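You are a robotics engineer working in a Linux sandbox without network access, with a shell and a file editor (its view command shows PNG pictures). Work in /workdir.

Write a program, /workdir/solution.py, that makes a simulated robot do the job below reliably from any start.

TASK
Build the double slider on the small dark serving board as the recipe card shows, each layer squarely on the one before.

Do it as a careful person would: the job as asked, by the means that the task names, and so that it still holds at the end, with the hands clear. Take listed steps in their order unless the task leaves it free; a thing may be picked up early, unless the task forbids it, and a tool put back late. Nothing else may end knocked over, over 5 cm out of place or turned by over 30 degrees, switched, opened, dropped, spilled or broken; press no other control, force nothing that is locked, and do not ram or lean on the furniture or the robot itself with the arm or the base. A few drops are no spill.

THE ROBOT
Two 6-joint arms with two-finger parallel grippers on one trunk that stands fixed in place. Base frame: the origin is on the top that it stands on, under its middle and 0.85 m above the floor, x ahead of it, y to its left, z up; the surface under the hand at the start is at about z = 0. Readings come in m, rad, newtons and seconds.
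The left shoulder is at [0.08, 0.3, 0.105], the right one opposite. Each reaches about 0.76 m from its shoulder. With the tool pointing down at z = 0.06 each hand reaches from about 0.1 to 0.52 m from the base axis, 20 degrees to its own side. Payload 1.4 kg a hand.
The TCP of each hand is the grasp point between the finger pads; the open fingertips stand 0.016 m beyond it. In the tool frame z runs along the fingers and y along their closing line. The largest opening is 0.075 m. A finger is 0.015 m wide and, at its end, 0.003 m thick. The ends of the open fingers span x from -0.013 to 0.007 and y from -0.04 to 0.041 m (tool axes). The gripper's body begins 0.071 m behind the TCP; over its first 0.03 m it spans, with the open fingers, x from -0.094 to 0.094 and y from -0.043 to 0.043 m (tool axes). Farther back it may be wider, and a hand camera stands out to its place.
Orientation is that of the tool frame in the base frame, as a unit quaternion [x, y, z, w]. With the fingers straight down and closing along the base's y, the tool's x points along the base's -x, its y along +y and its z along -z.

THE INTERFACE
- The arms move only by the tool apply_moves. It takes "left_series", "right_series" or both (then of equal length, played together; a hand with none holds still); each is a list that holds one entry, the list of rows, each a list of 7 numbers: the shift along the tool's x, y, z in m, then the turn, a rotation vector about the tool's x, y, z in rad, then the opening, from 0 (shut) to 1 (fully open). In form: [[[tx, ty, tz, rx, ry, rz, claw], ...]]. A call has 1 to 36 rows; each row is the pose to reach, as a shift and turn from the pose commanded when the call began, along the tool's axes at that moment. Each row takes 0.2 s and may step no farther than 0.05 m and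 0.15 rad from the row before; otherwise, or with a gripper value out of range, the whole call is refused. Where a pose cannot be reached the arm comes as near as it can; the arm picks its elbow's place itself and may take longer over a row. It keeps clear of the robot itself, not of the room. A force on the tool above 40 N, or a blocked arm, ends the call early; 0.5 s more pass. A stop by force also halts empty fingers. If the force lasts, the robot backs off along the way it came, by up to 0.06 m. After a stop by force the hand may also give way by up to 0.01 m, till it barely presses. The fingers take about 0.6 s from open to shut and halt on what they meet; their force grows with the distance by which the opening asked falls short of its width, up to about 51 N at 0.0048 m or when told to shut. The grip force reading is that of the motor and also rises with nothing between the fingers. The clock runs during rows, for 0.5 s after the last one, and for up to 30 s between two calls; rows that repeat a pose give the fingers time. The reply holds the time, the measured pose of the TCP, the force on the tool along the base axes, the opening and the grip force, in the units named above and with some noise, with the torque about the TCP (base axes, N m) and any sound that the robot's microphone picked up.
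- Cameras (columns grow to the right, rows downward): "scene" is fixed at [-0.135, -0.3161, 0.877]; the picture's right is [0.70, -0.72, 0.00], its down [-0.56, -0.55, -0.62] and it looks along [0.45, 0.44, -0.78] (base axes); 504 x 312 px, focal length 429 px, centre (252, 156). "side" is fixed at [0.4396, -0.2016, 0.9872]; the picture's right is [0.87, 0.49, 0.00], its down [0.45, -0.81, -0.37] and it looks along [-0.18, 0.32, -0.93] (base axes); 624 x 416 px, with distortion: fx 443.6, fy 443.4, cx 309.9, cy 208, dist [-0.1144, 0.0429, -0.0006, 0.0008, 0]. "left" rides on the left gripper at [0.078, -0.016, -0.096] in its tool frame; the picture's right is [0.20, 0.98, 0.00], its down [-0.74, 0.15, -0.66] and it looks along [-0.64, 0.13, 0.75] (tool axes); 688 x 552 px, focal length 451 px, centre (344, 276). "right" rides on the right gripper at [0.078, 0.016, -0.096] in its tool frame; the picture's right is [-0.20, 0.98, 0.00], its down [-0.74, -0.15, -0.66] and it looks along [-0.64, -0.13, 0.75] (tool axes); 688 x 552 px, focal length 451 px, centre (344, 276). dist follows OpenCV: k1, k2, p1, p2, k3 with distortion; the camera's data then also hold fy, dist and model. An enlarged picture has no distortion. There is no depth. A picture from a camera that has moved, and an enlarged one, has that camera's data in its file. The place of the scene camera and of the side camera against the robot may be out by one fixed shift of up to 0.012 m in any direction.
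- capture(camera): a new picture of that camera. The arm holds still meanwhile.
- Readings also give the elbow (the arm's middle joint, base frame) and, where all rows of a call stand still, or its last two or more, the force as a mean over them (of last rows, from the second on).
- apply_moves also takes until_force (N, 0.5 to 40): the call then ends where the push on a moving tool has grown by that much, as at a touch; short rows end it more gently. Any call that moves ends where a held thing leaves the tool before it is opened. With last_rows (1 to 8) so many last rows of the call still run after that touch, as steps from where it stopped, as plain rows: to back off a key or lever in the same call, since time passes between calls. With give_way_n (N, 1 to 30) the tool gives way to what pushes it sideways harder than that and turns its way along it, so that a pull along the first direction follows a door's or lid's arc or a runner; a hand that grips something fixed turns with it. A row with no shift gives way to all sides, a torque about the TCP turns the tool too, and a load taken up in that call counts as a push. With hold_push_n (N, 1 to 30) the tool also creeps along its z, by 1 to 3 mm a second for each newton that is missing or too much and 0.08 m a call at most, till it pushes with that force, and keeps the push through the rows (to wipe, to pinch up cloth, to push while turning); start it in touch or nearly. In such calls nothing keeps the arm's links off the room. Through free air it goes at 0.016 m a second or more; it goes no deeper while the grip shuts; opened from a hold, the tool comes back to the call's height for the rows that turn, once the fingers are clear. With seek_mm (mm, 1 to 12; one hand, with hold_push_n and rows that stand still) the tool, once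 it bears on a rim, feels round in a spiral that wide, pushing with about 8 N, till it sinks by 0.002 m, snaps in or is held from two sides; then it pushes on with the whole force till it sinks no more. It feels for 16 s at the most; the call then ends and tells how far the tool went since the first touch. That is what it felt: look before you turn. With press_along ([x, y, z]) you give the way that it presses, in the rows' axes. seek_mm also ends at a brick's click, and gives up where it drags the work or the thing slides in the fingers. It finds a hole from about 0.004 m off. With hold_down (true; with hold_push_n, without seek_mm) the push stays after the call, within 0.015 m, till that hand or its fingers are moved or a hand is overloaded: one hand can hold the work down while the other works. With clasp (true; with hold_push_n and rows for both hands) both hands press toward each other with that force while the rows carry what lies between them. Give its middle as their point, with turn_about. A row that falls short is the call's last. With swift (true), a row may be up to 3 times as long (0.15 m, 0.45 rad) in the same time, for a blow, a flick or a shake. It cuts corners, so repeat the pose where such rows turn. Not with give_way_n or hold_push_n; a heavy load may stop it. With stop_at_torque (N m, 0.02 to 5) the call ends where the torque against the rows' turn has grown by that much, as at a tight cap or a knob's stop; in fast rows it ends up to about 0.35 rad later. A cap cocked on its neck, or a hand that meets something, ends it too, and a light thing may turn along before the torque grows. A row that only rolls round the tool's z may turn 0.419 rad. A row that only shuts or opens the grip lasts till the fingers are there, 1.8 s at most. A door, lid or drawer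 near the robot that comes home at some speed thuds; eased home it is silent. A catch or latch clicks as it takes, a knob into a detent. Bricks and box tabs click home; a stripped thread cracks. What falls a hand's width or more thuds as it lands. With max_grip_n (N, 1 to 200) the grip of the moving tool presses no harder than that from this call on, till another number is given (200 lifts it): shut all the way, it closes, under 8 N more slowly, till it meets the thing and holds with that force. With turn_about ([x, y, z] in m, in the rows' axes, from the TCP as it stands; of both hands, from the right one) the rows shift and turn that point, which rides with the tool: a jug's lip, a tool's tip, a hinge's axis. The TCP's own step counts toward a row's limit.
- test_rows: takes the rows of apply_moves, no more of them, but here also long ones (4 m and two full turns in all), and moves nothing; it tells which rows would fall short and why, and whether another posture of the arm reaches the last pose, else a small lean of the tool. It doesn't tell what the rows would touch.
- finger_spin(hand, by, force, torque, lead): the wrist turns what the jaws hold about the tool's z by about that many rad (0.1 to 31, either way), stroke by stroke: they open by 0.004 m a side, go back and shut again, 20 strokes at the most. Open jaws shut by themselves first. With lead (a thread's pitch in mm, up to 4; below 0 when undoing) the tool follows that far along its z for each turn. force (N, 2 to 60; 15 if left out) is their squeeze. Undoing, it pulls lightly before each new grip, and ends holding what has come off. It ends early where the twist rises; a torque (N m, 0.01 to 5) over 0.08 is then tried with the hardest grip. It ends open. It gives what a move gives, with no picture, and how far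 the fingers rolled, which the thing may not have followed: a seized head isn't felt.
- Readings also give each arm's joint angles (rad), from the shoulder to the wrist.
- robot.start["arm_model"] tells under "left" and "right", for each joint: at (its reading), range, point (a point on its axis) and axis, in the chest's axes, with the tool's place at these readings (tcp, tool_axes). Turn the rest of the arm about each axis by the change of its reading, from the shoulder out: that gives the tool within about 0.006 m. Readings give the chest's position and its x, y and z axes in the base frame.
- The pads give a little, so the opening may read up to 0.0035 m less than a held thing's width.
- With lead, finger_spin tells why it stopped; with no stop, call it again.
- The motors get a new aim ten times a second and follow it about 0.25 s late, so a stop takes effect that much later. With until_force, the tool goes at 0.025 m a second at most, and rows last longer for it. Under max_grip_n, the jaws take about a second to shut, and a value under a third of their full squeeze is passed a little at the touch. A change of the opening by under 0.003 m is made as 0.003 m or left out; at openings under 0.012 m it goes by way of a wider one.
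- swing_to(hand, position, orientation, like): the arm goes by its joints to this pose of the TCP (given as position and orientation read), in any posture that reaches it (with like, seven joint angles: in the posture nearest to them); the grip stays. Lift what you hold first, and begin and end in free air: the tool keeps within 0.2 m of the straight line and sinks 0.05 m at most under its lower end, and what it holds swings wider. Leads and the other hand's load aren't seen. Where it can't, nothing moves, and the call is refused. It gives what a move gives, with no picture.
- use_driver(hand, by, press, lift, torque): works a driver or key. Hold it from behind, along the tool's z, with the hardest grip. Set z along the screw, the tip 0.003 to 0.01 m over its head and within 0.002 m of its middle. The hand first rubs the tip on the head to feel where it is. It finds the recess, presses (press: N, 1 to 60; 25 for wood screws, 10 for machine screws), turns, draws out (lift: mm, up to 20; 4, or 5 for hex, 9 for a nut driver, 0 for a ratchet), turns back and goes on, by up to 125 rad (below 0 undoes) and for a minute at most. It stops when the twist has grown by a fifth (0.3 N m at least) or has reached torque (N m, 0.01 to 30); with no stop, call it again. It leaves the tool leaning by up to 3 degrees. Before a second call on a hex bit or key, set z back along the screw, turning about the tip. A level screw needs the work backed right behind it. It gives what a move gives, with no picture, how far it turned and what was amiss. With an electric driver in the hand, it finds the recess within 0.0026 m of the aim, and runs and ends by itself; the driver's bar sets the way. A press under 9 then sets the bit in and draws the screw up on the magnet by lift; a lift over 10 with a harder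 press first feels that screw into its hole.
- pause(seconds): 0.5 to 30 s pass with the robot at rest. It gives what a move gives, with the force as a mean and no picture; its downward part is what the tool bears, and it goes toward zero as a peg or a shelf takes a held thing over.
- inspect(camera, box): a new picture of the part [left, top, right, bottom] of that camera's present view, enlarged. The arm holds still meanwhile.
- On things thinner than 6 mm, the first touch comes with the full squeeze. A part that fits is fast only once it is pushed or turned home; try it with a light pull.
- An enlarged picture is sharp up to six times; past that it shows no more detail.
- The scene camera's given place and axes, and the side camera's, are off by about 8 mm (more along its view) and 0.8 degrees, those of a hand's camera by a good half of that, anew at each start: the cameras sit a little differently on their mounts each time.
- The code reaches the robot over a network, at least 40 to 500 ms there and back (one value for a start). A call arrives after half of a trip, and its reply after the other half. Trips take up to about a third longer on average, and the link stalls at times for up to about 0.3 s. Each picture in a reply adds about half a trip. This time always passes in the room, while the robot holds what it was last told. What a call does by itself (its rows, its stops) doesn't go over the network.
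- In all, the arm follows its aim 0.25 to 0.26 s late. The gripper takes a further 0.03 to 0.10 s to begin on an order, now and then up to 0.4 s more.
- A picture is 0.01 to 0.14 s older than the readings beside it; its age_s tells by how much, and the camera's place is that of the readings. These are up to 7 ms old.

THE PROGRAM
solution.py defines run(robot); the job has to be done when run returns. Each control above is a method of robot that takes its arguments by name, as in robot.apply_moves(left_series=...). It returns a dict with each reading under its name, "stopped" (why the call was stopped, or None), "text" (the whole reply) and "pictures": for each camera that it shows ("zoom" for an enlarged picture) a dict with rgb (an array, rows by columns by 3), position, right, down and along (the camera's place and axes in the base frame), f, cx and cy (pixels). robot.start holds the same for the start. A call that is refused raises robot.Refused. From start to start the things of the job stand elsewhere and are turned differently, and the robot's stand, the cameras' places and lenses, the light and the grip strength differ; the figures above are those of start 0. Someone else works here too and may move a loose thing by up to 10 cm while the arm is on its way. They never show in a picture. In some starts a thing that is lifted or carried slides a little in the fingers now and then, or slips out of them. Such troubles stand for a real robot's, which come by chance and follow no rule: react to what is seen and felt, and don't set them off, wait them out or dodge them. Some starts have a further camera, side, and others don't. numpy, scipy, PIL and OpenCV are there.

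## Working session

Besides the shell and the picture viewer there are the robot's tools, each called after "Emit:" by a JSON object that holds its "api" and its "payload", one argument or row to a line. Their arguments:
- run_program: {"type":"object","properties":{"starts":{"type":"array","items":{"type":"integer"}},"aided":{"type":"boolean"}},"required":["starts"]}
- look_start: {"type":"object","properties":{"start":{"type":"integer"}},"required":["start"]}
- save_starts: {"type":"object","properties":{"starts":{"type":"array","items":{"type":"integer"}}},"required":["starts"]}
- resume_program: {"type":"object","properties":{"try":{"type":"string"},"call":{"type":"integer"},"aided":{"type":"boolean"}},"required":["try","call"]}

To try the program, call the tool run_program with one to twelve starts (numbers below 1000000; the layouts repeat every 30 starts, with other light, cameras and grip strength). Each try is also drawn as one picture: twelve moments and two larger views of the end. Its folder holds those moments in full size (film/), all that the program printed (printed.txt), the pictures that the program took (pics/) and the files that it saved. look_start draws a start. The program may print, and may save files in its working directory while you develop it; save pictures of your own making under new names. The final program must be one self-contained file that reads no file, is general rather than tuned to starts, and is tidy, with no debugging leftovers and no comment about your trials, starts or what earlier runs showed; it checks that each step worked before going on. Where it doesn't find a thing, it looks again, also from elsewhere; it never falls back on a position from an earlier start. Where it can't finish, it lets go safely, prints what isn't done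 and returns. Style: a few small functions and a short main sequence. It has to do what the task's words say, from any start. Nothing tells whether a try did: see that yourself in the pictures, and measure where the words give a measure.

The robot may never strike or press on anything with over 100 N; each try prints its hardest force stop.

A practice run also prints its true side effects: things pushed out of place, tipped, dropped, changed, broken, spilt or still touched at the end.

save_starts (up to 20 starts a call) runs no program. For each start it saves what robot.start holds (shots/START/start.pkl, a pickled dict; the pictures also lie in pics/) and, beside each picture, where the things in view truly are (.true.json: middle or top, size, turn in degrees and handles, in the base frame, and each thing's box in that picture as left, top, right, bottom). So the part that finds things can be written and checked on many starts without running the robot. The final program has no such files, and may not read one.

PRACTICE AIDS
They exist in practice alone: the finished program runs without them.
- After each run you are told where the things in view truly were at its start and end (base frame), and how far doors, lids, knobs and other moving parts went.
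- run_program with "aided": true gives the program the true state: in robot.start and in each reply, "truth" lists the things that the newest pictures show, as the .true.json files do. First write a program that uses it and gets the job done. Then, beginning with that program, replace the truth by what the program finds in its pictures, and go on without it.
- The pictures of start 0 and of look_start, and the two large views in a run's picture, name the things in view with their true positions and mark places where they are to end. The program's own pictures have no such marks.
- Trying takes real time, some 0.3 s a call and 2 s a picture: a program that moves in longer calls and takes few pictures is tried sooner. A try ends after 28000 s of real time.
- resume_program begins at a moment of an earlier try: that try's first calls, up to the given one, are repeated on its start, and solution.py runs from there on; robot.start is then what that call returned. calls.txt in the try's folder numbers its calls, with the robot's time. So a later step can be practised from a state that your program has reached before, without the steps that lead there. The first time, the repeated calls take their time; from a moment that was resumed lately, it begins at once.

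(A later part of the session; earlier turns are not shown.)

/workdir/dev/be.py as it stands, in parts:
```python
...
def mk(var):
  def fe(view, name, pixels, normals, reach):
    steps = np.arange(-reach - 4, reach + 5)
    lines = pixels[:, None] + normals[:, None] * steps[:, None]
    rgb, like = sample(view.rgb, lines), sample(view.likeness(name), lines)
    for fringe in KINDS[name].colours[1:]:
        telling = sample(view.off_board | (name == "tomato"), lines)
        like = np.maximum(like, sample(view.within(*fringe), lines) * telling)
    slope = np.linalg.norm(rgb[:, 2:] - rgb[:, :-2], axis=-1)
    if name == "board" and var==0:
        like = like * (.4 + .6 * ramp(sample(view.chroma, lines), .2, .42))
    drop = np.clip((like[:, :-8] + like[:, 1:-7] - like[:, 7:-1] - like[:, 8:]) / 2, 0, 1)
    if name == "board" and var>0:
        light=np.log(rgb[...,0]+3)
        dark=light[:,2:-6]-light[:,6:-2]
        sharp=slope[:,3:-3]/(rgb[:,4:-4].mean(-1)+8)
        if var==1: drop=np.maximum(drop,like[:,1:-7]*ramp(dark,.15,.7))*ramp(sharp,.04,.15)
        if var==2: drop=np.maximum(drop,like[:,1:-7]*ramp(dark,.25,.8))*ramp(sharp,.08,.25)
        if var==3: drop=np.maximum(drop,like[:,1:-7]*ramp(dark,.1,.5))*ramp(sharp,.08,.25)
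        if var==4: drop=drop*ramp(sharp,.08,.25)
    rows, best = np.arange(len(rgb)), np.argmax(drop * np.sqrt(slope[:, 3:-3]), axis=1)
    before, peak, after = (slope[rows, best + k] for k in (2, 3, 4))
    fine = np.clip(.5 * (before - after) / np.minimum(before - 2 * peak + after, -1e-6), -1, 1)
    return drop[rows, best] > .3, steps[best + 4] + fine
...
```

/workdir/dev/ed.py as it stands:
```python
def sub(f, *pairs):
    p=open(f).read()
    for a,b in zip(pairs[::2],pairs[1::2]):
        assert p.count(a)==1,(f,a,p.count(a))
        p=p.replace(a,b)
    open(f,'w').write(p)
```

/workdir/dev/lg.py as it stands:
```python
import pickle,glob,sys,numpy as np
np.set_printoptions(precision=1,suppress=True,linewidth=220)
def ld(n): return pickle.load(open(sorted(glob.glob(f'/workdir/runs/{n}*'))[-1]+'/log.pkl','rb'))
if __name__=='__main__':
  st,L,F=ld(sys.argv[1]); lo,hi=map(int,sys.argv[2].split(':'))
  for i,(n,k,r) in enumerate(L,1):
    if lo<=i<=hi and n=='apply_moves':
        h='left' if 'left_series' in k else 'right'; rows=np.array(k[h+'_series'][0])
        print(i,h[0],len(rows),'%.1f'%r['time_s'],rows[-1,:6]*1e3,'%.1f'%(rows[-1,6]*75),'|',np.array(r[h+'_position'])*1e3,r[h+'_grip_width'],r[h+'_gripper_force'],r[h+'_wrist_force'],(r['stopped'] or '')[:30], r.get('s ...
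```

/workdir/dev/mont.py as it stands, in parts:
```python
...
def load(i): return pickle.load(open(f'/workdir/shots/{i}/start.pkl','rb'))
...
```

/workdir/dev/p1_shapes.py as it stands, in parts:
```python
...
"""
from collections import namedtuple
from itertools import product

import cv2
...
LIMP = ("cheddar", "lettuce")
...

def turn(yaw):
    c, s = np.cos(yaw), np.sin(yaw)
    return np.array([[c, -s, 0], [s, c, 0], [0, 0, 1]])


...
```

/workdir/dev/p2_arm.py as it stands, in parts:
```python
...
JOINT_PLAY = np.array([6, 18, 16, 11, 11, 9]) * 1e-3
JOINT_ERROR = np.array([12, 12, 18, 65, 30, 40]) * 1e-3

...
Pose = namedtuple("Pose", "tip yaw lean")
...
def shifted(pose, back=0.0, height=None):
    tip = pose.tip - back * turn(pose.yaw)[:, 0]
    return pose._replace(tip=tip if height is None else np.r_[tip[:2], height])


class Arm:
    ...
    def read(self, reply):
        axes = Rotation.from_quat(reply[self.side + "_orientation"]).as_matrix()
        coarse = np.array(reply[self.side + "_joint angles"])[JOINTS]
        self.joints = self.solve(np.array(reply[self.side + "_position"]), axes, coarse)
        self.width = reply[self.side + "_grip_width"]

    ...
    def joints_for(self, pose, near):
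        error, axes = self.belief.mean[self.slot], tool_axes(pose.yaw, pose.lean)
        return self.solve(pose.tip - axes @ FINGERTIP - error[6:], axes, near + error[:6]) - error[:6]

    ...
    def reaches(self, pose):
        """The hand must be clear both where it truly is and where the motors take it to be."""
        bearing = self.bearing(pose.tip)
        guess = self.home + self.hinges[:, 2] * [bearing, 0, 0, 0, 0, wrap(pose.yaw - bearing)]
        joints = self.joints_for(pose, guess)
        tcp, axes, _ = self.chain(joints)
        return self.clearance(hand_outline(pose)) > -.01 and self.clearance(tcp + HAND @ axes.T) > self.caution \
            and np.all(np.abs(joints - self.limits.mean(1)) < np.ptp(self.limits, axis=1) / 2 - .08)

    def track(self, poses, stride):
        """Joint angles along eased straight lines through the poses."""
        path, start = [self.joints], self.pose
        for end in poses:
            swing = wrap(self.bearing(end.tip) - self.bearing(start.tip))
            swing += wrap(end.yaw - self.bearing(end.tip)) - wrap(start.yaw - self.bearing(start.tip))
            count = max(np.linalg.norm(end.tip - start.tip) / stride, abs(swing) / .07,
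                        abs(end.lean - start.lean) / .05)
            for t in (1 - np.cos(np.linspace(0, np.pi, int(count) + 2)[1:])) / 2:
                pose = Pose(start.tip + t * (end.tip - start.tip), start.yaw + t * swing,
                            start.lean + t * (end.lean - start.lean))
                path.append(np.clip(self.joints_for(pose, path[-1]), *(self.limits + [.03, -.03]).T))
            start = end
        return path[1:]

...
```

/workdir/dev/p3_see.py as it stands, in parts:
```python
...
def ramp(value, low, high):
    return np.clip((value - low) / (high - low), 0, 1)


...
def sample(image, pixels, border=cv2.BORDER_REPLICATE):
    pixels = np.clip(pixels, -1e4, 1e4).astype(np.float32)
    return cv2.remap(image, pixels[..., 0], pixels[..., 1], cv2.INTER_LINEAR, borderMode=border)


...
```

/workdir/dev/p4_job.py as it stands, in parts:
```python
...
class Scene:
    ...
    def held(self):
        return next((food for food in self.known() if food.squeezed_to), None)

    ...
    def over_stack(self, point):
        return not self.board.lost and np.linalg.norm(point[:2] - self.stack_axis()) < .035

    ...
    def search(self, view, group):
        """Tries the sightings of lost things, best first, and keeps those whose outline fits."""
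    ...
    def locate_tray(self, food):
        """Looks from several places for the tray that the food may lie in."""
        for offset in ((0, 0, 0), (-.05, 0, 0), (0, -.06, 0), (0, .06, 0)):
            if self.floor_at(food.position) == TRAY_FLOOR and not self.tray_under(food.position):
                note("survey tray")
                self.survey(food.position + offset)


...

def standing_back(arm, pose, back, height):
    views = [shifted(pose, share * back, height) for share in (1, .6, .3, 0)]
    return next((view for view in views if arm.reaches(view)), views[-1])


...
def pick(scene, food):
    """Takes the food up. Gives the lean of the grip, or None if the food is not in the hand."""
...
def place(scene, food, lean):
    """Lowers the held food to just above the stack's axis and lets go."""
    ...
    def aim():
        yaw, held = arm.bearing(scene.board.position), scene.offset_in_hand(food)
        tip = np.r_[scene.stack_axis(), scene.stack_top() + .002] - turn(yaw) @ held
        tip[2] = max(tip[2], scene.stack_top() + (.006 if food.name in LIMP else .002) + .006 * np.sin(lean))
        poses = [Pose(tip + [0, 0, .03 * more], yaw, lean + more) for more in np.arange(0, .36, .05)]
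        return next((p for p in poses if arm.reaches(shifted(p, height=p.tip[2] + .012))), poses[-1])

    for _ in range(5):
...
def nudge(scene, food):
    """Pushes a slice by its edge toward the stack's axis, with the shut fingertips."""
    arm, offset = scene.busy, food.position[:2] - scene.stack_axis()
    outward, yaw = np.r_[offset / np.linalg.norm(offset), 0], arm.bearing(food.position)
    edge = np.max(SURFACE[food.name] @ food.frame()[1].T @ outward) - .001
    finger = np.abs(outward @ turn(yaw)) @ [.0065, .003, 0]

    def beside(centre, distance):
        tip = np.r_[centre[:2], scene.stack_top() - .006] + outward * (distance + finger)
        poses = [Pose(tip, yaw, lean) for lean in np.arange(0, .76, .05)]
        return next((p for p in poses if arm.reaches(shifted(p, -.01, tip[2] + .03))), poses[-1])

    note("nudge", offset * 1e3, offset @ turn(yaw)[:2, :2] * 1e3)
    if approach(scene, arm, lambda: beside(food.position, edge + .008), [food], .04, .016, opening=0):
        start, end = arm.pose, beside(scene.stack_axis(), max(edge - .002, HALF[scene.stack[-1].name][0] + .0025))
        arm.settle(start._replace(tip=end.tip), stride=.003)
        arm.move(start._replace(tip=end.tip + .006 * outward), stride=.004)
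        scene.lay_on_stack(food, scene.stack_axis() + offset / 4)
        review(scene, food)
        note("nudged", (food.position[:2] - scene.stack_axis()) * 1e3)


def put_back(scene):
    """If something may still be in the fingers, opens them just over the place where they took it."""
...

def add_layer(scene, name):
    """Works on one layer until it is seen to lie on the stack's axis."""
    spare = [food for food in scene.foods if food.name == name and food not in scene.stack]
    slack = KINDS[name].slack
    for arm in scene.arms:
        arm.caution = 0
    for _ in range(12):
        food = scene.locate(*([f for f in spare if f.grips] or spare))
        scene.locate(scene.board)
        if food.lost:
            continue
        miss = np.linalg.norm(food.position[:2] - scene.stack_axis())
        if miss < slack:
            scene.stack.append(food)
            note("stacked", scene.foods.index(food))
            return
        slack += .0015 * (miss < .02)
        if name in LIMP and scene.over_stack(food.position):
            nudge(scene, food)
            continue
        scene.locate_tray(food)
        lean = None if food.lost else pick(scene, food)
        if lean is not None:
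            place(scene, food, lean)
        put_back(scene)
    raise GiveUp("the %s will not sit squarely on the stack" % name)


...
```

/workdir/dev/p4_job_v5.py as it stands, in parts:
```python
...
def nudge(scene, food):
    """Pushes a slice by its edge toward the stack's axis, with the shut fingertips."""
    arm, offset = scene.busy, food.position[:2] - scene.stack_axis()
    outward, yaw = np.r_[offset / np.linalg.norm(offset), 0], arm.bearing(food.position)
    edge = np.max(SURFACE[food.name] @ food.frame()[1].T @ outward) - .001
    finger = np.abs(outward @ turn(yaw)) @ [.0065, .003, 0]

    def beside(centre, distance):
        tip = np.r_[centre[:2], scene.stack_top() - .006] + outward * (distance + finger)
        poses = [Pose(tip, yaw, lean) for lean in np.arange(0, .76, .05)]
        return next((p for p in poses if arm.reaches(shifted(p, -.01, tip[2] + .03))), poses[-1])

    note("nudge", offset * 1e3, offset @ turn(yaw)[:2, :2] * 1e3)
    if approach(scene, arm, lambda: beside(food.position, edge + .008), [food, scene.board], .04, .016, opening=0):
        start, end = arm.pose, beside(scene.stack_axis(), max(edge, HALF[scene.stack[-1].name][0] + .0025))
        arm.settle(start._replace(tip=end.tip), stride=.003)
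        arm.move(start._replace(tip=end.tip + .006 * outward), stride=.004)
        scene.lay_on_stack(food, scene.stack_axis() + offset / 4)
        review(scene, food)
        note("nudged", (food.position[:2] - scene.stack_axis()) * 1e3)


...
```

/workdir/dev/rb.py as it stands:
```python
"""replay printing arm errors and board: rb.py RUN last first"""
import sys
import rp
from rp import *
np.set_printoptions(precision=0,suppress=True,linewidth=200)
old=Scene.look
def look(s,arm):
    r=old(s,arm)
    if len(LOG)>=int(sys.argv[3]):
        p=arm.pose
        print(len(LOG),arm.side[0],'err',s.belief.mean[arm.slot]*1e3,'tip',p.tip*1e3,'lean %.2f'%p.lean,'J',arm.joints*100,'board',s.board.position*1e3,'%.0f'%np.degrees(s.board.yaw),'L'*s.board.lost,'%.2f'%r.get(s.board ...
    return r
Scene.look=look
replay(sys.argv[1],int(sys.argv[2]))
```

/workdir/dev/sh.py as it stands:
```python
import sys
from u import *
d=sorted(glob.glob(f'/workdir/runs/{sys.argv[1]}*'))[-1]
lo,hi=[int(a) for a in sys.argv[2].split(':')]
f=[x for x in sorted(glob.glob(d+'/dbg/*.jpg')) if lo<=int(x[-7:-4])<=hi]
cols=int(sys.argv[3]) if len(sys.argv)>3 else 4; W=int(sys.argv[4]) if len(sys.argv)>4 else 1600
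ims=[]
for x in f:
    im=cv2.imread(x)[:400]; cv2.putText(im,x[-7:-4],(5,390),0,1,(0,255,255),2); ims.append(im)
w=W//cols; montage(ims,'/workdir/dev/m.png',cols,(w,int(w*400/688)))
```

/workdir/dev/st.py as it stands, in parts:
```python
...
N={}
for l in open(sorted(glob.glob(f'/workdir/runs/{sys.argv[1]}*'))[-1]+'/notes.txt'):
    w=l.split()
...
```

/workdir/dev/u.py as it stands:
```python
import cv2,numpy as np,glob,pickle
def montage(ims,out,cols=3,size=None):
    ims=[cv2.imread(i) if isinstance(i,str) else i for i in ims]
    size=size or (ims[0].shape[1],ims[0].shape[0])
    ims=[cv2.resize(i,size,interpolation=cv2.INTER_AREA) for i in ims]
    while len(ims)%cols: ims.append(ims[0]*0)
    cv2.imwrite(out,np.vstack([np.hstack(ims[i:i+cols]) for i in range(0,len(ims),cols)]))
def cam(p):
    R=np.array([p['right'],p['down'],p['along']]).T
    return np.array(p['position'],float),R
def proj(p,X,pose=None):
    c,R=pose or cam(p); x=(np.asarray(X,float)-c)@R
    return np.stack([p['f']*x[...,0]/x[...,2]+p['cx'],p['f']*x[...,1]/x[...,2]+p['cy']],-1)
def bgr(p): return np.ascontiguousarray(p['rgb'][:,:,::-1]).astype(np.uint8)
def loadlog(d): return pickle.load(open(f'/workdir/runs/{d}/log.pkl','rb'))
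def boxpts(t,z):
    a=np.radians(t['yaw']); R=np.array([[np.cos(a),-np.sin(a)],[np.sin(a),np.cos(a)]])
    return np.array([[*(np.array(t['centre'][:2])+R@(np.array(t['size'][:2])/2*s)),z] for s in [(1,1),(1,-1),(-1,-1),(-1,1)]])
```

View /workdir/dev/m.png

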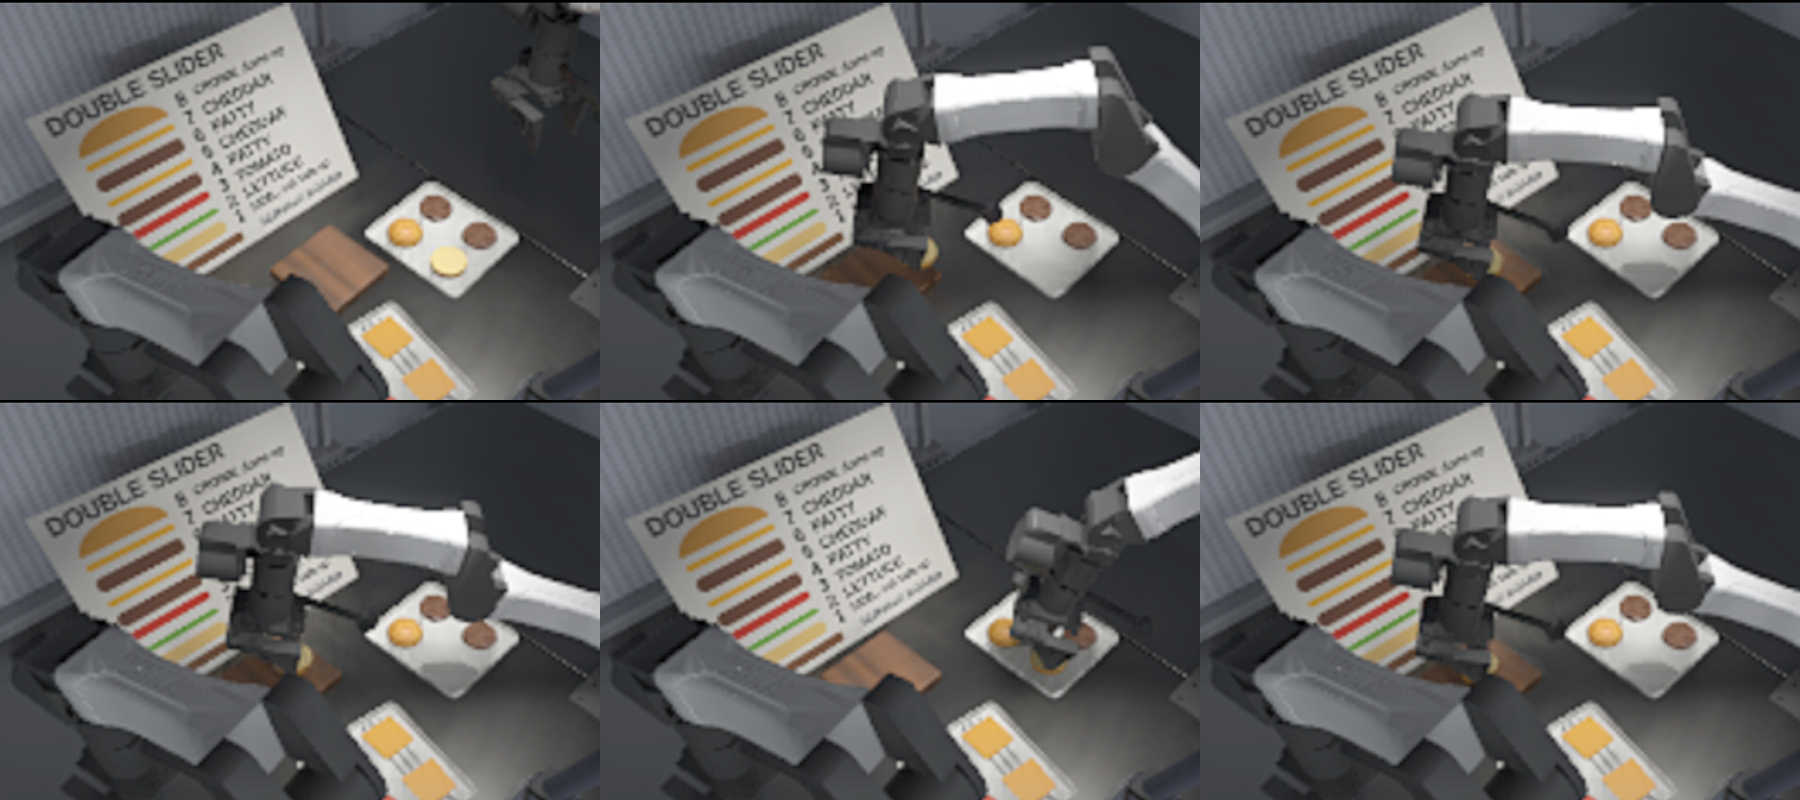

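```bash
cd /workdir/dev; export OMP_NUM_THREADS=1 OPENBLAS_NUM_THREADS=1; python3 - <<'E'
from lg import *
import os
for d in sorted(glob.glob('/workdir/runs/0[23][0-9]_*')):
    n=os.path.basename(d)
    if int(n[:3])<24 or not os.path.exists(d+'/log.pkl'): continue
    try: st,L,F=pickle.load(open(d+'/log.pkl','rb'))
    except Exception as e: continue
    out=[]
    for h in('left','right'):
        j=np.array([r[h+'_joint angles'][3] for k,a,r in L if k=='apply_moves' and h+'_series' in a]+[9])
        out.append('%s %.2f n<.95:%d'%(h[0],j.min(),(j<.95).sum()))
    if any(float(o.split()[1])<1.15 for o in out): print(n,*out)
E
```

```text
024_start4 l 0.75 n<.95:26 r 1.34 n<.95:0
024_start5 l 0.64 n<.95:29 r 0.96 n<.95:0
024_start7 l 0.97 n<.95:0 r 1.47 n<.95:0
025_start10 l 1.03 n<.95:0 r 1.25 n<.95:0
025_start11 l 0.68 n<.95:42 r 1.40 n<.95:0
025_start8 l 0.70 n<.95:26 r 1.22 n<.95:0
025_start9 l 1.29 n<.95:0 r 0.85 n<.95:17
026_start12 l 1.13 n<.95:0 r 1.02 n<.95:0
026_start13 l 9.00 n<.95:0 r 1.11 n<.95:0
026_start15 l 0.42 n<.95:74 r 1.07 n<.95:0
026_start2 l 9.00 n<.95:0 r 0.97 n<.95:0
026_start9 l 0.92 n<.95:10 r 0.79 n<.95:42
030_start33 l 0.72 n<.95:16 r 1.24 n<.95:0
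030_start46 l 0.82 n<.95:18 r 1.37 n<.95:0
030_start47 l 0.95 n<.95:0 r 1.35 n<.95:0
032_start33 l 0.73 n<.95:24 r 1.23 n<.95:0
032_start44 l 9.00 n<.95:0 r 1.03 n<.95:0
032_start48 l 0.73 n<.95:61 r 1.20 n<.95:0
033_start1 l 1.10 n<.95:0 r 1.36 n<.95:0
033_start3 l 0.93 n<.95:6 r 1.36 n<.95:0
033_start7 l 0.76 n<.95:29 r 1.55 n<.95:0
034_start10 l 1.13 n<.95:0 r 1.26 n<.95:0
034_start13 l 9.00 n<.95:0 r 1.06 n<.95:0
034_start4 l 0.89 n<.95:4 r 1.34 n<.95:0
034_start8 l 0.85 n<.95:27 r 1.23 n<.95:0
035_start32 l 9.00 n<.95:0 r 0.81 n<.95:12
035_start34 l 0.91 n<.95:3 r 1.34 n<.95:0
035_start38 l 0.85 n<.95:16 r 1.24 n<.95:0
035_start39 l 0.61 n<.95:54 r 0.41 n<.95:61
036_start37 l 1.01 n<.95:0 r 1.49 n<.95:0
036_start39 l 0.30 n<.95:49 r -0.00 n<.95:92
036_start41 l 0.60 n<.95:44 r 1.41 n<.95:0
036_start42 l 1.17 n<.95:0 r 0.98 n<.95:0
036_start43 l 9.00 n<.95:0 r 1.08 n<.95:0
036_start45 l 0.43 n<.95:43 r 1.11 n<.95:0
```

```bash
cd /workdir/dev; export OMP_NUM_THREADS=1 OPENBLAS_NUM_THREADS=1; (python3 rb.py 036_start45 125 40 | grep " l " | cut -c1-130 > /tmp/a.txt) & python3 rb.py 036_start41 175 34 | grep " l " | cut -c1-130 > /tmp/b.txt; wait; cat /tmp/a.txt; echo; cat /tmp/b.txt; cat pl.py
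```

```text
40 l err [-0. -1.  1. 18.  9. 17.  2.  4. -2.] tip [225. 220. 123.] lean 0.23 J [ 48. -40. 207. 123. 157.   1.] board [393. -77.  
43 l err [ -7. -11. -26.  69.  13.  12.  12.   2.  -9.] tip [350. 190.  63.] lean 0.14 J [  45.   14.  185.  112.  142. -147.] boa
47 l err [ -5.  -2. -22.  64.  17.  17.  10.   1.  -8.] tip [328. 155.  23.] lean 0.14 J [  57.   15.  199.   94.  141. -135.] boa
49 l err [ -4.  -1. -20.  64.  18.  18.  10.  -0.  -7.] tip [330. 155.  26.] lean 0.14 J [  57.   14.  198.   94.  141. -135.] boa
51 l err [ -3.  -2. -22.  67.  20.  19.  10.  -1.  -7.] tip [330. 154.  18.] lean 0.14 J [  56.   16.  200.   91.  141. -135.] boa
60 l err [ -0.   6. -27.  66.  16.  29.  11.   3.  -6.] tip [339. 184.  55.] lean 0.15 J [  47.   10.  191.  107.  140. -144.] boa
62 l err [  3.   5. -28.  70.  12.  36.  11.   4.  -6.] tip [353. -32.  62.] lean 0.15 J [ 87.  70. 105. 119. 156.  -1.] board [39
66 l err [  1.   9. -32.  73.  11.  34.  11.   4.  -6.] tip [393. -75.  58.] lean 0.21 J [ 86. 106.  41. 142. 156.  -2.] board [39
70 l err [  1.   8. -33.  75.  13.  35.  11.   4.  -6.] tip [389. -71.  40.] lean 0.18 J [ 87. 100.  59. 132. 156.  -1.] board [39
73 l err [  2.   8. -32.  76.  14.  35.  11.   4.  -7.] tip [390. -73.  43.] lean 0.20 J [ 87.  99.  59. 131. 156.  -2.] board [39
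76 l err [  4.   8. -26.  71.   9.  38.  13.   7.  -5.] tip [363. -42.  55.] lean 0.18 J [ 87.  73. 103. 115. 156.  -1.] board [39
79 l err [  1.   7. -29.  71.   7.  35.  11.   5.  -7.] tip [317. -16.  57.] lean 0.09 J [ 91.  60. 122. 117. 157.   3.] board [39
82 l err [  2.   7. -29.  71.   6.  34.  11.   5.  -7.] tip [317. -16.  59.] lean 0.09 J [ 91.  60. 122. 118. 157.   3.] board [39
85 l err [  2.   7. -29.  71.   5.  34.  11.   5.  -7.] tip [319. -18.  61.] lean 0.10 J [ 91.  60. 121. 118. 157.   3.] board [39
88 l err [  3.   7. -27.  77.  -3.  35.  15.   4.  -7.] tip [223. 186.  62.] lean 0.24 J [ 67. -41. 232.  94. 164.  26.] board [39
92 l err [  3.   7. -23.  71.  -6.  35.  14.   5.  -6.] tip [244. 184.  29.] lean 0.24 J [ 62. -29. 238.  77. 164.  22.] board [39
94 l err [  3.   7. -23.  71.  -8.  36.  15.   6.  -6.] tip [245. 184.  15.] lean 0.24 J [ 62. -27. 242.  70. 164.  23.] board [39
98 l err [  3.   8. -19.  67. -10.  35.  16.   5.  -5.] tip [217. 192.  62.] lean 0.24 J [ 67. -44. 234.  96. 165.  27.] board [39
100 l err [  1.   3. -19.  68.  -5.  31.  15.   6.  -5.] tip [356. -30.  62.] lean 0.26 J [ 88.  57. 126. 101. 159.   0.] board [3
104 l err [  3.   6. -19.  67.  -2.  31.  15.   6.  -5.] tip [391. -74.  46.] lean 0.23 J [ 87.  91.  75. 121. 158.  -0.] board [3
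108 l err [  5.   6. -19.  68.  -1.  30.  14.   5.  -5.] tip [391. -74.  48.] lean 0.23 J [ 87.  90.  74. 121. 158.  -0.] board [3
112 l err [  5.   6. -18.  68.   0.  29.  14.   5.  -5.] tip [390. -73.  48.] lean 0.23 J [ 87.  89.  77. 119. 158.  -0.] board [3
116 l err [  5.   6. -18.  68.   1.  30.  14.   4.  -4.] tip [391. -73.  51.] lean 0.24 J [ 87.  89.  76. 120. 158.  -1.] board [3
120 l err [  5.   7. -17.  67.   2.  29.  13.   4.  -4.] tip [391. -73.  40.] lean 0.24 J [ 87.  88.  82. 115. 158.  -0.] board [3
123 l err [  5.   7. -16.  67.   2.  35.  14.   5.  -3.] tip [365. -43.  66.] lean 0.24 J [ 87.  66. 110. 108. 158.  -0.] board [3

34 l err [-1.  1.  2. 23.  4. -1.  7. -2. -1.] tip [240. 242. 119.] lean 0.16 J [ 31. -34. 204. 125. 156.   0.] board [320. -81.  
37 l err [ 1.  2.  0. 37. 16. 43. 12. -5.  1.] tip [319. 236.  61.] lean 0.13 J [ 29.  -2. 202. 104. 144. -99.] board [317. -79.  
41 l err [-2.  1. 11. 29. 12. 24. 14. -3.  3.] tip [335. 208.  25.] lean 0.15 J [ 37.   8. 207.  86. 144. -90.] board [314. -80.  
43 l err [-2.  0. 11. 28. 12. 25. 14. -3.  3.] tip [334. 205.  25.] lean 0.15 J [ 38.   8. 206.  86. 144. -89.] board [315. -80.  
46 l err [-2.  1. 12. 27. 12. 25. 13. -3.  3.] tip [335. 205.  16.] lean 0.15 J [ 39.  10. 209.  82. 145. -89.] board [314. -80.  
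54 l err [-2.  2. 21. 18.  9. 13. 15. -5.  6.] tip [325. 232.  58.] lean 0.15 J [ 30.  -2. 203. 101. 144. -98.] board [313. -81.  
56 l err [14. -6. 19. 36.  6. 55. 15.  6.  1.] tip [271. -28.  60.] lean 0.15 J [102.  48. 139. 107. 157.   2.] board [317. -82.  
60 l err [17. -4. 11. 32.  8. 57. 12.  9. -2.] tip [314. -83.  55.] lean 0.17 J [100.  81.  88. 125. 158.  -2.] board [316. -81.  
63 l err [17. -4. 11. 31. 10. 57. 12.  9. -2.] tip [315. -82.  55.] lean 0.16 J [100.  83.  85. 127. 157.  -2.] board [316. -81.  
67 l err [17. -4. 11. 30. 10. 57. 12. 10. -2.] tip [315. -81.  42.] lean 0.15 J [100.  83.  90. 123. 157.  -2.] board [316. -81.  
70 l err [20. -5. 16. 32. 11. 63. 14. 10. -1.] tip [292. -48.  53.] lean 0.13 J [100.  64. 118. 115. 157.  -2.] board [316. -81.  
73 l err [16.  4.  8. 30.  1. 55. 13.  7.  2.] tip [212. 167.  64.] lean 0.10 J [ 67. -25. 221. 108. 164.  89.] board [315. -83.  
77 l err [14.  4. 11. 24.  1. 54. 13.  9.  4.] tip [246. 184.  32.] lean 0.10 J [ 52. -13. 225.  93. 164.  76.] board [316. -83.  
79 l err [14.  4.  9. 27. -0. 54. 13.  8.  3.] tip [246. 184.  14.] lean 0.10 J [ 53. -11. 230.  85. 164.  77.] board [316. -83.  
83 l err [14.  3. 11. 25. -2. 54. 14.  9.  3.] tip [217. 175.  59.] lean 0.10 J [ 63. -25. 223. 106. 165.  87.] board [316. -83.  
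85 l err [13.  5. 12. 28.  1. 54. 13.  8.  4.] tip [285. -37.  61.] lean 0.10 J [101.  60. 122. 118. 158.  -1.] board [316. -84.  
89 l err [11.  9. 13. 27.  4. 53. 13.  7.  4.] tip [315. -85.  52.] lean 0.10 J [101.  91.  72. 137. 157.  -2.] board [316. -84.  
93 l err [12. 10. 15. 27.  6. 53. 12.  6.  5.] tip [316. -86.  40.] lean 0.11 J [100.  89.  79. 130. 157.  -2.] board [316. -83.  
96 l err [12. 11. 15. 25.  7. 55. 12.  7.  5.] tip [293. -55.  62.] lean 0.10 J [101.  68. 107. 123. 157.  -2.] board [316. -84.  
122 l err [10.  7.  8. 23.  3. 54. 10.  9.  3.] tip [262. 139.  79.] lean 0.16 J [ 74.  -5. 198. 104. 149. -54.] board [315. -83. 
125 l err [11.  7.  5. 26.  3. 53. 10.  9.  2.] tip [272. 106.  26.] lean 0.15 J [ 80.  12. 202.  84. 151. -47.] board [315. -83. 
127 l err [11.  6.  5. 26.  4. 52. 10.  9.  2.] tip [272. 106.  18.] lean 0.15 J [ 80.  12. 204.  80. 151. -47.] board [315. -83. 
136 l err [11.  5.  5. 27.  0. 49.  9.  8.  1.] tip [261. 132.  80.] lean 0.16 J [ 76.  -4. 196. 104. 150. -51.] board [315. -83. 
138 l err [ 5.  6.  4. 28.  3. 49.  8.  8.  1.] tip [286. -37.  79.] lean 0.15 J [100.  56. 120. 119. 157.  -2.] board [316. -83. 
140 l err [ 3.  7.  3. 28.  4. 45.  8.  9.  1.] tip [316. -85.  76.] lean 0.15 J [100.  88.  67. 140. 157.  -2.] board [316. -82. 
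144 l err [ 2.  8.  5. 27.  5. 45.  7.  9.  1.] tip [317. -86.  61.] lean 0.15 J [100.  87.  75. 134. 157.  -2.] board [316. -82. 
148 l err [ 5.  8.  5. 27.  3. 46.  8.  8.  1.] tip [319. -88.  66.] lean 0.17 J [100.  86.  74. 133. 157.  -2.] board [316. -82. 
151 l err [ 6. 11.  7. 27.  1. 47.  9.  9.  3.] tip [297. -57.  78.] lean 0.16 J [101.  64. 107. 122. 157.  -1.] board [316. -82. 
154 l err [ 4.  9.  6. 27.  2. 47.  8.  9.  2.] tip [ 300. -107.   82.] lean 0.31 J [106.  68. 100. 111. 160.   3.] board [316. -8
157 l err [ 8.  9.  7. 27.  2. 50.  9.  9.  3.] tip [ 319. -139.   68.] lean 0.35 J [106.  83.  80. 112. 159.   3.] board [316. -8
161 l err [ 8.  9.  8. 26.  3. 50.  9.  9.  3.] tip [ 320. -138.   68.] lean 0.30 J [105.  94.  59. 127. 159.   2.] board [316. -8
165 l err [10. 11. 12. 23.  3. 49.  9.  9.  4.] tip [ 323. -142.   55.] lean 0.32 J [105.  91.  70. 117. 159.   2.] board [316. -8
168 l err [10. 10. 11. 23.  3. 49.  9.  9.  3.] tip [ 320. -139.   52.] lean 0.30 J [105.  91.  71. 117. 159.   2.] board [316. -8
174 l err [10.  9. 11. 22.  6. 54.  9. 10.  2.] tip [299. -94.  80.] lean 0.30 J [105.  64. 106. 110. 159.   2.] board [316. -82. 
"""offline planner check over saved layouts (true places), mirrored and shifted, with random joint errors"""
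import pickle,glob,json,sys,numpy as np
src=''.join(open(f).read() for f in ('p1_shapes.py','p2_arm.py','p3_see.py','p4_job.py'))
note=lambda *a:None
exec(src)
from multiprocessing import Pool
def one(job):
    n,mirror,seed=job
    st=pickle.load(open(f'../shots/{n}/start.pkl','rb')); T={}
    for f in glob.glob(f'../shots/{n}/pics/*.true.json'):
        j=json.load(open(f)); j=j if isinstance(j,list) else j.get('things',j)
        for t in j: T[t['name'],tuple(np.round(t['centre'],2))]=t
    class R: start=st
    sc=Scene(R); rng=np.random.default_rng(seed+n*10); m=np.array([1,mirror,1]); sh=np.r_[rng.normal(0,.008,2)*(seed>0),0]
    for a in sc.arms:
        e=rng.normal(0,1,6)*JOINT_ERROR*(seed>0); sc.belief.mean[a.slot][:6]=e
        sc.belief.mean[a.slot][6:]=-a.chain(a.joints)[2][:3]@e+rng.normal(0,.004,3)*(seed>0)
    for t in T.values():
        p=np.array(t['centre'])*m+sh; yaw=np.radians(t.get('yaw',0) or 0)*mirror
        if 'board' in t['name']: sc.board.put(p*[1,1,0],yaw,[1e-3]*4)
        if 'tray' in t['name']: sc.trays['garnish' in t['name']].put(p*[1,1,0],yaw,[1e-3]*4)
    for t in T.values():
        p=np.array(t['centre'])*m+sh
        f=next((f for f in sc.foods if f.lost and f.name in t['name']),None)
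        if f: p[2]=TRAY_RIBS if f.name in ON_RIBS else TRAY_FLOOR; f.put(p,sc.trays[1].yaw,[1e-3]*4)
    out=[]
    if sc.board.lost: return job,['no board']
    for f in sc.foods:
        if f.lost: out.append(f.name[:3]+'?'); continue
        try:
            a,p=plan(sc,f); sw=wrap(p.yaw-a.bearing(p.tip)); room=finger_room(sc,f,p.tip[None],p.yaw)[0]
            if p.lean>.16 or abs(sw)>1.3 or room<0: out.append('%s %s%.2f/%.1f r%.0f'%(f.name[:3],a.side[0],p.lean,sw,room*1e3))
        except GiveUp: out.append('!!!'+f.name+str(f.position.round(3))+str(sc.board.position.round(3)))
        f.put(np.r_[sc.stack_axis(),sc.stack_top()],0,[1e-3]*4,sc.board); sc.stack.append(f)
    return job,out
if __name__=='__main__':
    jobs=[(n,m,s) for n in range(20) for m,s in eval(sys.argv[1])]
    with Pool() as P:
        for j,o in P.map(one,jobs):
            if o: print(j,*o,sep=' | ')
```

```bash
cd /workdir/dev; export OMP_NUM_THREADS=1 OPENBLAS_NUM_THREADS=1; python3 - <<'E'
from ed import sub
sub('p2_arm.py',
'''JOINT_ERROR = np''','''ELBOW, LEAST_BEND = 2, .95
JOINT_ERROR = np''',
'''        """The hand must be clear both where it truly is and where the motors take it to be."""
''','''        """The elbow must stay bent, and the hand clear both where it is and where the motors take it to be."""
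''',
'''            and np.all(np.abs(joints - self.limits.mean(1)) < np.ptp(self.limits, axis=1) / 2 - .08)
''','''            and np.all(np.abs(joints - self.limits.mean(1)) < np.ptp(self.limits, axis=1) / 2 - .08) \\
            and joints[ELBOW] > LEAST_BEND
''',
'''        """Joint angles along eased straight lines through the poses."""''',
'''        """Joint angles along eased straight lines through the poses, without those that overstretch the arm."""''',
'''                path.append(np.clip(self.joints_for(pose, path[-1]), *(self.limits + [.03, -.03]).T))
''','''                joints = self.joints_for(pose, path[-1])
                if joints[ELBOW] > min(LEAST_BEND - .25, path[-1][ELBOW]):
                    path.append(np.clip(joints, *(self.limits + [.03, -.03]).T))
''')
E
python3 pl.py "[(1,0),(1,1)]"
```

```text
(0, 1, 0) | let l0.15/-1.5 r4
(0, 1, 1) | let l0.15/-1.5 r4
(2, 1, 0) | che r0.15/1.5 r4 | pat r0.35/0.0 r6 | che r0.15/1.5 r4
(2, 1, 1) | che r0.15/1.4 r4 | pat r0.25/0.0 r6 | che r0.15/1.5 r4
(3, 1, 0) | tom l0.25/0.7 r6
(3, 1, 1) | tom l0.20/0.7 r6
(4, 1, 0) | tom l0.20/0.5 r6
(5, 1, 0) | tom l0.20/0.5 r6
(5, 1, 1) | tom l0.25/0.5 r6
(8, 1, 0) | tom l0.25/0.7 r6
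(8, 1, 1) | tom l0.20/0.7 r6
(9, 1, 0) | hee r0.25/0.0 r6 | pat r0.25/0.3 r6 | pat r0.30/-0.0 r6 | cro r0.30/0.1 r7
(9, 1, 1) | hee r0.25/0.0 r6 | pat r0.30/0.3 r6 | pat r0.30/-0.0 r6 | cro r0.35/0.0 r6
(10, 1, 0) | let l0.15/-1.3 r4
(11, 1, 0) | tom l0.30/0.8 r6 | che l0.20/-0.7 r4
(11, 1, 1) | tom l0.25/0.9 r6
(12, 1, 0) | let l0.15/-1.4 r4
(12, 1, 1) | let l0.15/-1.4 r4
(13, 1, 0) | che r0.15/1.5 r4 | che r0.15/1.5 r4
(13, 1, 1) | tom r0.30/0.0 r6 | che r0.15/1.5 r4 | che r0.15/1.5 r4
(14, 1, 0) | pat r0.25/0.0 r6 | che r0.15/1.3 r4
(14, 1, 1) | tom r0.20/0.6 r6 | pat r0.20/0.0 r6
(15, 1, 0) | let l0.25/-1.4 r4 | tom l0.40/0.3 r6 | che l0.30/-1.0 r4 | che l0.35/-1.1 r4
(15, 1, 1) | let l0.20/-1.3 r4 | tom l0.35/0.3 r6 | che l0.25/-0.9 r4 | che l0.25/-1.1 r4
(16, 1, 0) | tom l0.20/0.4 r6
(16, 1, 1) | let l0.15/-1.3 r4 | tom l0.25/0.3 r6
(18, 1, 0) | tom l0.30/0.4 r6 | che l0.20/-0.8 r4 | che l0.20/-1.0 r4
(18, 1, 1) | tom l0.30/0.5 r6 | che l0.20/-0.8 r4 | che l0.25/-1.0 r4
(19, 1, 0) | let l0.15/1.5 r4 | che l0.15/-1.4 r4
(19, 1, 1) | let l0.15/1.5 r4 | che l0.15/-1.4 r4
```

```bash
cd /workdir/dev; export OMP_NUM_THREADS=1 OPENBLAS_NUM_THREADS=1; python3 - <<'E'
from ed import sub
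sub('p2_arm.py','min(LEAST_BEND - .25, path[-1][ELBOW])','LEAST_BEND - .25')
from lg import *
import os,re
from scipy.spatial.transform import Rotation as Ro
rows=[]
for d in sorted(glob.glob('/workdir/runs/03[0256]_*')):
    st,L,F=pickle.load(open(d+'/log.pkl','rb')); heel=None
    def lean(n):
        while L[n-1][0]!='apply_moves': n-=1
        h='left' if 'left_series' in L[n-1][1] else 'right'; r=L[n-1][2]
        A=Ro.from_quat(r[h+'_orientation']).as_matrix(); y=np.arctan2(-A[0,1],A[1,1])
        return np.arcsin(A[:2,2]@[np.cos(y),np.sin(y)]), r[h+'_joint angles'][3]
    for l in open(d+'/notes.txt'):
        w=l.split()
        if len(w)<2 or w[1] not in('taken','release','placed'): continue
        v=np.array(re.search(r'\[(.*)\]',l).group(1).split(),float)
        if w[1]=='taken': l0=lean(int(w[0]))[0]; k=int(w[-1]); g=v[0]
        if w[1]=='release': l1,j=lean(int(w[0]))
        if w[1]=='placed':
            if k==0: heel=v[:2]
            elif k in(1,4,6) and heel is not None:
                a=v[3]/1e3; o=v[:2]-heel
                rows.append((k==1,l1-l0,l0,j,g,o@[np.cos(a),np.sin(a)],o@[-np.sin(a),np.cos(a)],os.path.basename(d)))
for let in(True,False):
    R=sorted(r for r in rows if r[0]==let); X=np.array([r[1:7] for r in R])
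    if let:
        for r in R: print('extra %.2f pick %.2f J3 %.2f grip %.1f rad %.1f lat %.1f %s'%r[1:])
    print(len(R),'mean',X.mean(0),'sd',X.std(0),'corr extra,J3,grip',[round(np.corrcoef(X[:,i],X[:,4])[0,1],2) for i in(0,2,3)])
E
```

```text
extra -0.09 pick 0.17 J3 2.06 grip -0.7 rad 1.4 lat -1.2 036_start43
extra -0.07 pick 0.17 J3 1.23 grip -0.6 rad 0.3 lat -2.6 036_start37
extra -0.07 pick 0.16 J3 1.52 grip 1.3 rad -4.0 lat 4.3 035_start37
extra -0.05 pick 0.12 J3 1.83 grip 0.8 rad -3.0 lat -2.1 030_start30
extra -0.04 pick 0.20 J3 1.04 grip 0.4 rad 2.5 lat -2.4 032_start33
extra -0.04 pick 0.15 J3 1.15 grip 0.2 rad 1.7 lat 0.5 030_start47
extra -0.04 pick 0.20 J3 1.03 grip 0.3 rad 4.2 lat -5.7 030_start33
extra -0.03 pick 0.19 J3 1.82 grip 0.1 rad 5.7 lat -1.6 032_start49
extra -0.03 pick 0.22 J3 1.96 grip 1.0 rad 3.2 lat -2.2 032_start44
extra -0.02 pick 0.22 J3 1.97 grip 1.1 rad -0.1 lat -6.5 030_start44
extra -0.02 pick 0.11 J3 1.02 grip 1.2 rad 3.6 lat -2.1 030_start46
extra -0.02 pick 0.18 J3 1.63 grip 0.7 rad -1.0 lat -3.9 036_start42
extra -0.02 pick 0.20 J3 2.04 grip 0.2 rad 2.1 lat -4.9 035_start32
extra -0.00 pick 0.17 J3 1.56 grip 0.7 rad 0.6 lat -3.5 032_start31
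extra -0.00 pick 0.18 J3 1.47 grip 1.7 rad 0.6 lat -3.6 036_start40
extra 0.00 pick 0.23 J3 1.09 grip -0.5 rad -2.9 lat -1.2 035_start38
extra 0.00 pick 0.18 J3 1.13 grip 0.6 rad -0.8 lat -0.4 035_start34
extra 0.01 pick 0.18 J3 0.90 grip 1.1 rad -1.3 lat -1.9 036_start41
extra 0.01 pick 0.17 J3 1.56 grip 1.0 rad -0.4 lat 7.2 030_start31
extra 0.01 pick 0.16 J3 0.92 grip 1.2 rad 4.2 lat 1.2 035_start39
extra 0.04 pick 0.17 J3 1.76 grip -0.0 rad -0.1 lat 0.8 035_start36
extra 0.04 pick 0.08 J3 0.80 grip 0.3 rad -0.5 lat 11.6 032_start48
extra 0.07 pick 0.18 J3 0.61 grip 0.4 rad -7.3 lat -2.6 036_start45
23 mean [-0.   0.2  1.4  0.5  0.4 -1. ] sd [0.  0.  0.4 0.6 2.9 4. ] corr extra,J3,grip [np.float64(-0.32), np.float64(0.21), np.float64(-0.02)]
44 mean [ 0.   0.2  1.3 -0.1  2.1  1. ] sd [0.1 0.  0.4 1.1 1.6 1.5] corr extra,J3,grip [np.float64(-0.05), np.float64(0.06), np.float64(-0.33)]
```

```bash
cd /workdir/dev; grep -E "^(7[0-9]|8[0-5]) " ../runs/036_start45/notes.txt | cut -c1-150; python3 sh.py 036_start45 73:85 3 1500
```

```text
70     fill 0.9967
70   look l let 0.14/0.57 hee 0.69/0.59 cro 0.95/0.28 boa 0.70/0.56 tra 1.00/0.16
70   miss 0 [-3.8 -0.6 -4.5]
73     fill 0.9974
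73   look l let 0.18/0.57 hee 1.00/0.64 cro 0.95/0.30 boa 0.77/0.55 tra 0.96/0.16
73   miss 0 [-1.3 -1.4 -1.4]
73 arrived [-2.   0.  -1.4]
73 release [ 0.4  0.   0.  10.5] 0.0194 1
76     fill 0
76   look l let 1.00/1.00 cro 0.33/0.28 boa 0.67/0.86 tra 1.00/0.11
76 placed [  -6.8    5.    36.2 -789.9]
76 nudge [-6.5  3.7] [-7.1 -2.4]
79     fill 0
79   look l cro 0.70/1.00 boa 0.89/0.63 pat 1.00/0.27 che 1.00/0.23 tra 0.95/0.39
79 approach broken at a distance
79 nudge [-6.6  3.7] [-7.2 -2.6]
82     fill 0
82   look l cro 0.73/1.00 boa 0.98/0.64 pat 1.00/0.32 che 1.00/0.24 tra 0.97/0.39
82 approach broken at a distance
82 nudge [-6.7  3.7] [-7.2 -2.6]
85     fill 0
85   look l cro 0.77/1.00 boa 0.84/0.65 pat 1.00/0.32 che 1.00/0.20 tra 0.97/0.40
85 approach broken at a distance
85 stacked 1
85 plan tomato left 0.25 0.2094 0.02858
```

View /workdir/dev/m.png

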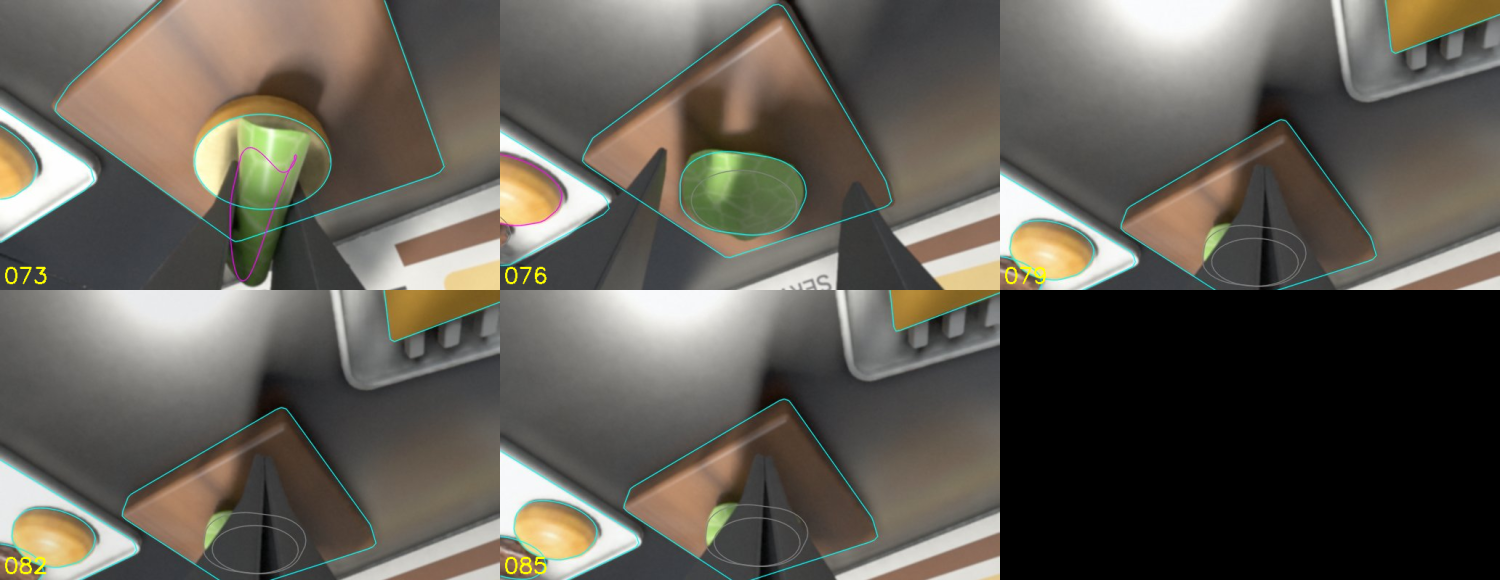

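```bash
cd /workdir/dev; export OMP_NUM_THREADS=1 OPENBLAS_NUM_THREADS=1; python3 - <<'E'
from ed import sub
sub('p1_shapes.py',
'''from collections import namedtuple
''','''from collections import namedtuple
from contextlib import suppress
''',
'''def turn(yaw):''','''class OutOfReach(Exception):
    """This arm cannot get there with this grip."""


def turn(yaw):''')
sub('p4_job.py',
'''        return all(t in support and not t.lost for t in needed) \\
''','''        return not any(t.lost for t in needed) and any(t in support for t in needed if t is not scene.held()) \\
''',
'edge + .008), [food], .04','edge + .008), [food, scene.board], .04',
'''def standing_back(''','''def first_in_reach(arm, poses, rise):
    for pose in poses:
        if arm.reaches(shifted(pose, height=pose.tip[2] + rise)):
            return pose
    raise OutOfReach


def standing_back(''',
'''        return next((p for p in poses if arm.reaches(shifted(p, height=p.tip[2] + .012))), poses[-1])
''','''        return first_in_reach(arm, poses, .012)
''',
'''        poses = [Pose(tip, yaw, lean) for lean in np.arange(0, .76, .05)]
        return next((p for p in poses if arm.reaches(shifted(p, -.01, tip[2] + .03))), poses[-1])
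''','''        return first_in_reach(arm, [Pose(tip, yaw, lean) for lean in np.arange(0, .76, .05)], .03)
''',
'''        if name in LIMP and scene.over_stack(food.position):
            nudge(scene, food)
            continue
        scene.locate_tray(food)
        lean = None if food.lost else pick(scene, food)
        if lean is not None:
            place(scene, food, lean)
        put_back(scene)
''','''        with suppress(OutOfReach):
            bring_to_axis(scene, food)
        put_back(scene)
''',
'''def add_layer(''','''def bring_to_axis(scene, food):
    if food.name in LIMP and scene.over_stack(food.position):
        nudge(scene, food)
        return
    scene.locate_tray(food)
    lean = None if food.lost else pick(scene, food)
    if lean is not None:
        place(scene, food, lean)


def add_layer(''')
sub('be.py','''        if var==4: drop=drop*ramp(sharp,.08,.25)
''','''        if var==4: drop=drop*ramp(sharp,.08,.25)
        if var>4: drop=drop*ramp(sharp,.04,.14)
''','''    drop = np.clip(''','''    if name == "board" and var==6:
        like = like * (.7 + .3 * ramp(sample(view.chroma, lines), .2, .42))
    drop = np.clip(''')
E
time python3 be.py "[5,6]"
```

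```text
035_start32 0.94 0.00  20 | 0.93 0.00  20
035_start34 0.93 0.00  11 | 0.94 0.00  11
035_start36 0.94 0.00  24 | 0.93 0.00  25
035_start37 0.93 0.00  16 | 0.94 0.04  16
035_start38 0.95 0.00  11 | 0.95 0.00  11
035_start39 0.79 0.29  42 | 0.85 0.21  41
036_start37 0.95 0.00  31 | 0.96 0.00  30
036_start39 0.79 0.29  86 | 0.77 0.29  89
036_start40 0.90 0.04  33 | 0.91 0.08  32
036_start41 0.90 0.04  41 | 0.88 0.00  42
036_start42 0.96 0.00  19 | 0.95 0.00  19
036_start43 0.96 0.00  20 | 0.98 0.00  19
036_start45 0.89 0.04  16 | 0.92 0.00  18
mean        0.911 0.05  28 | 0.917 0.05  29
real	5m42.951s
user	11m6.345s
sys	0m3.852s
```

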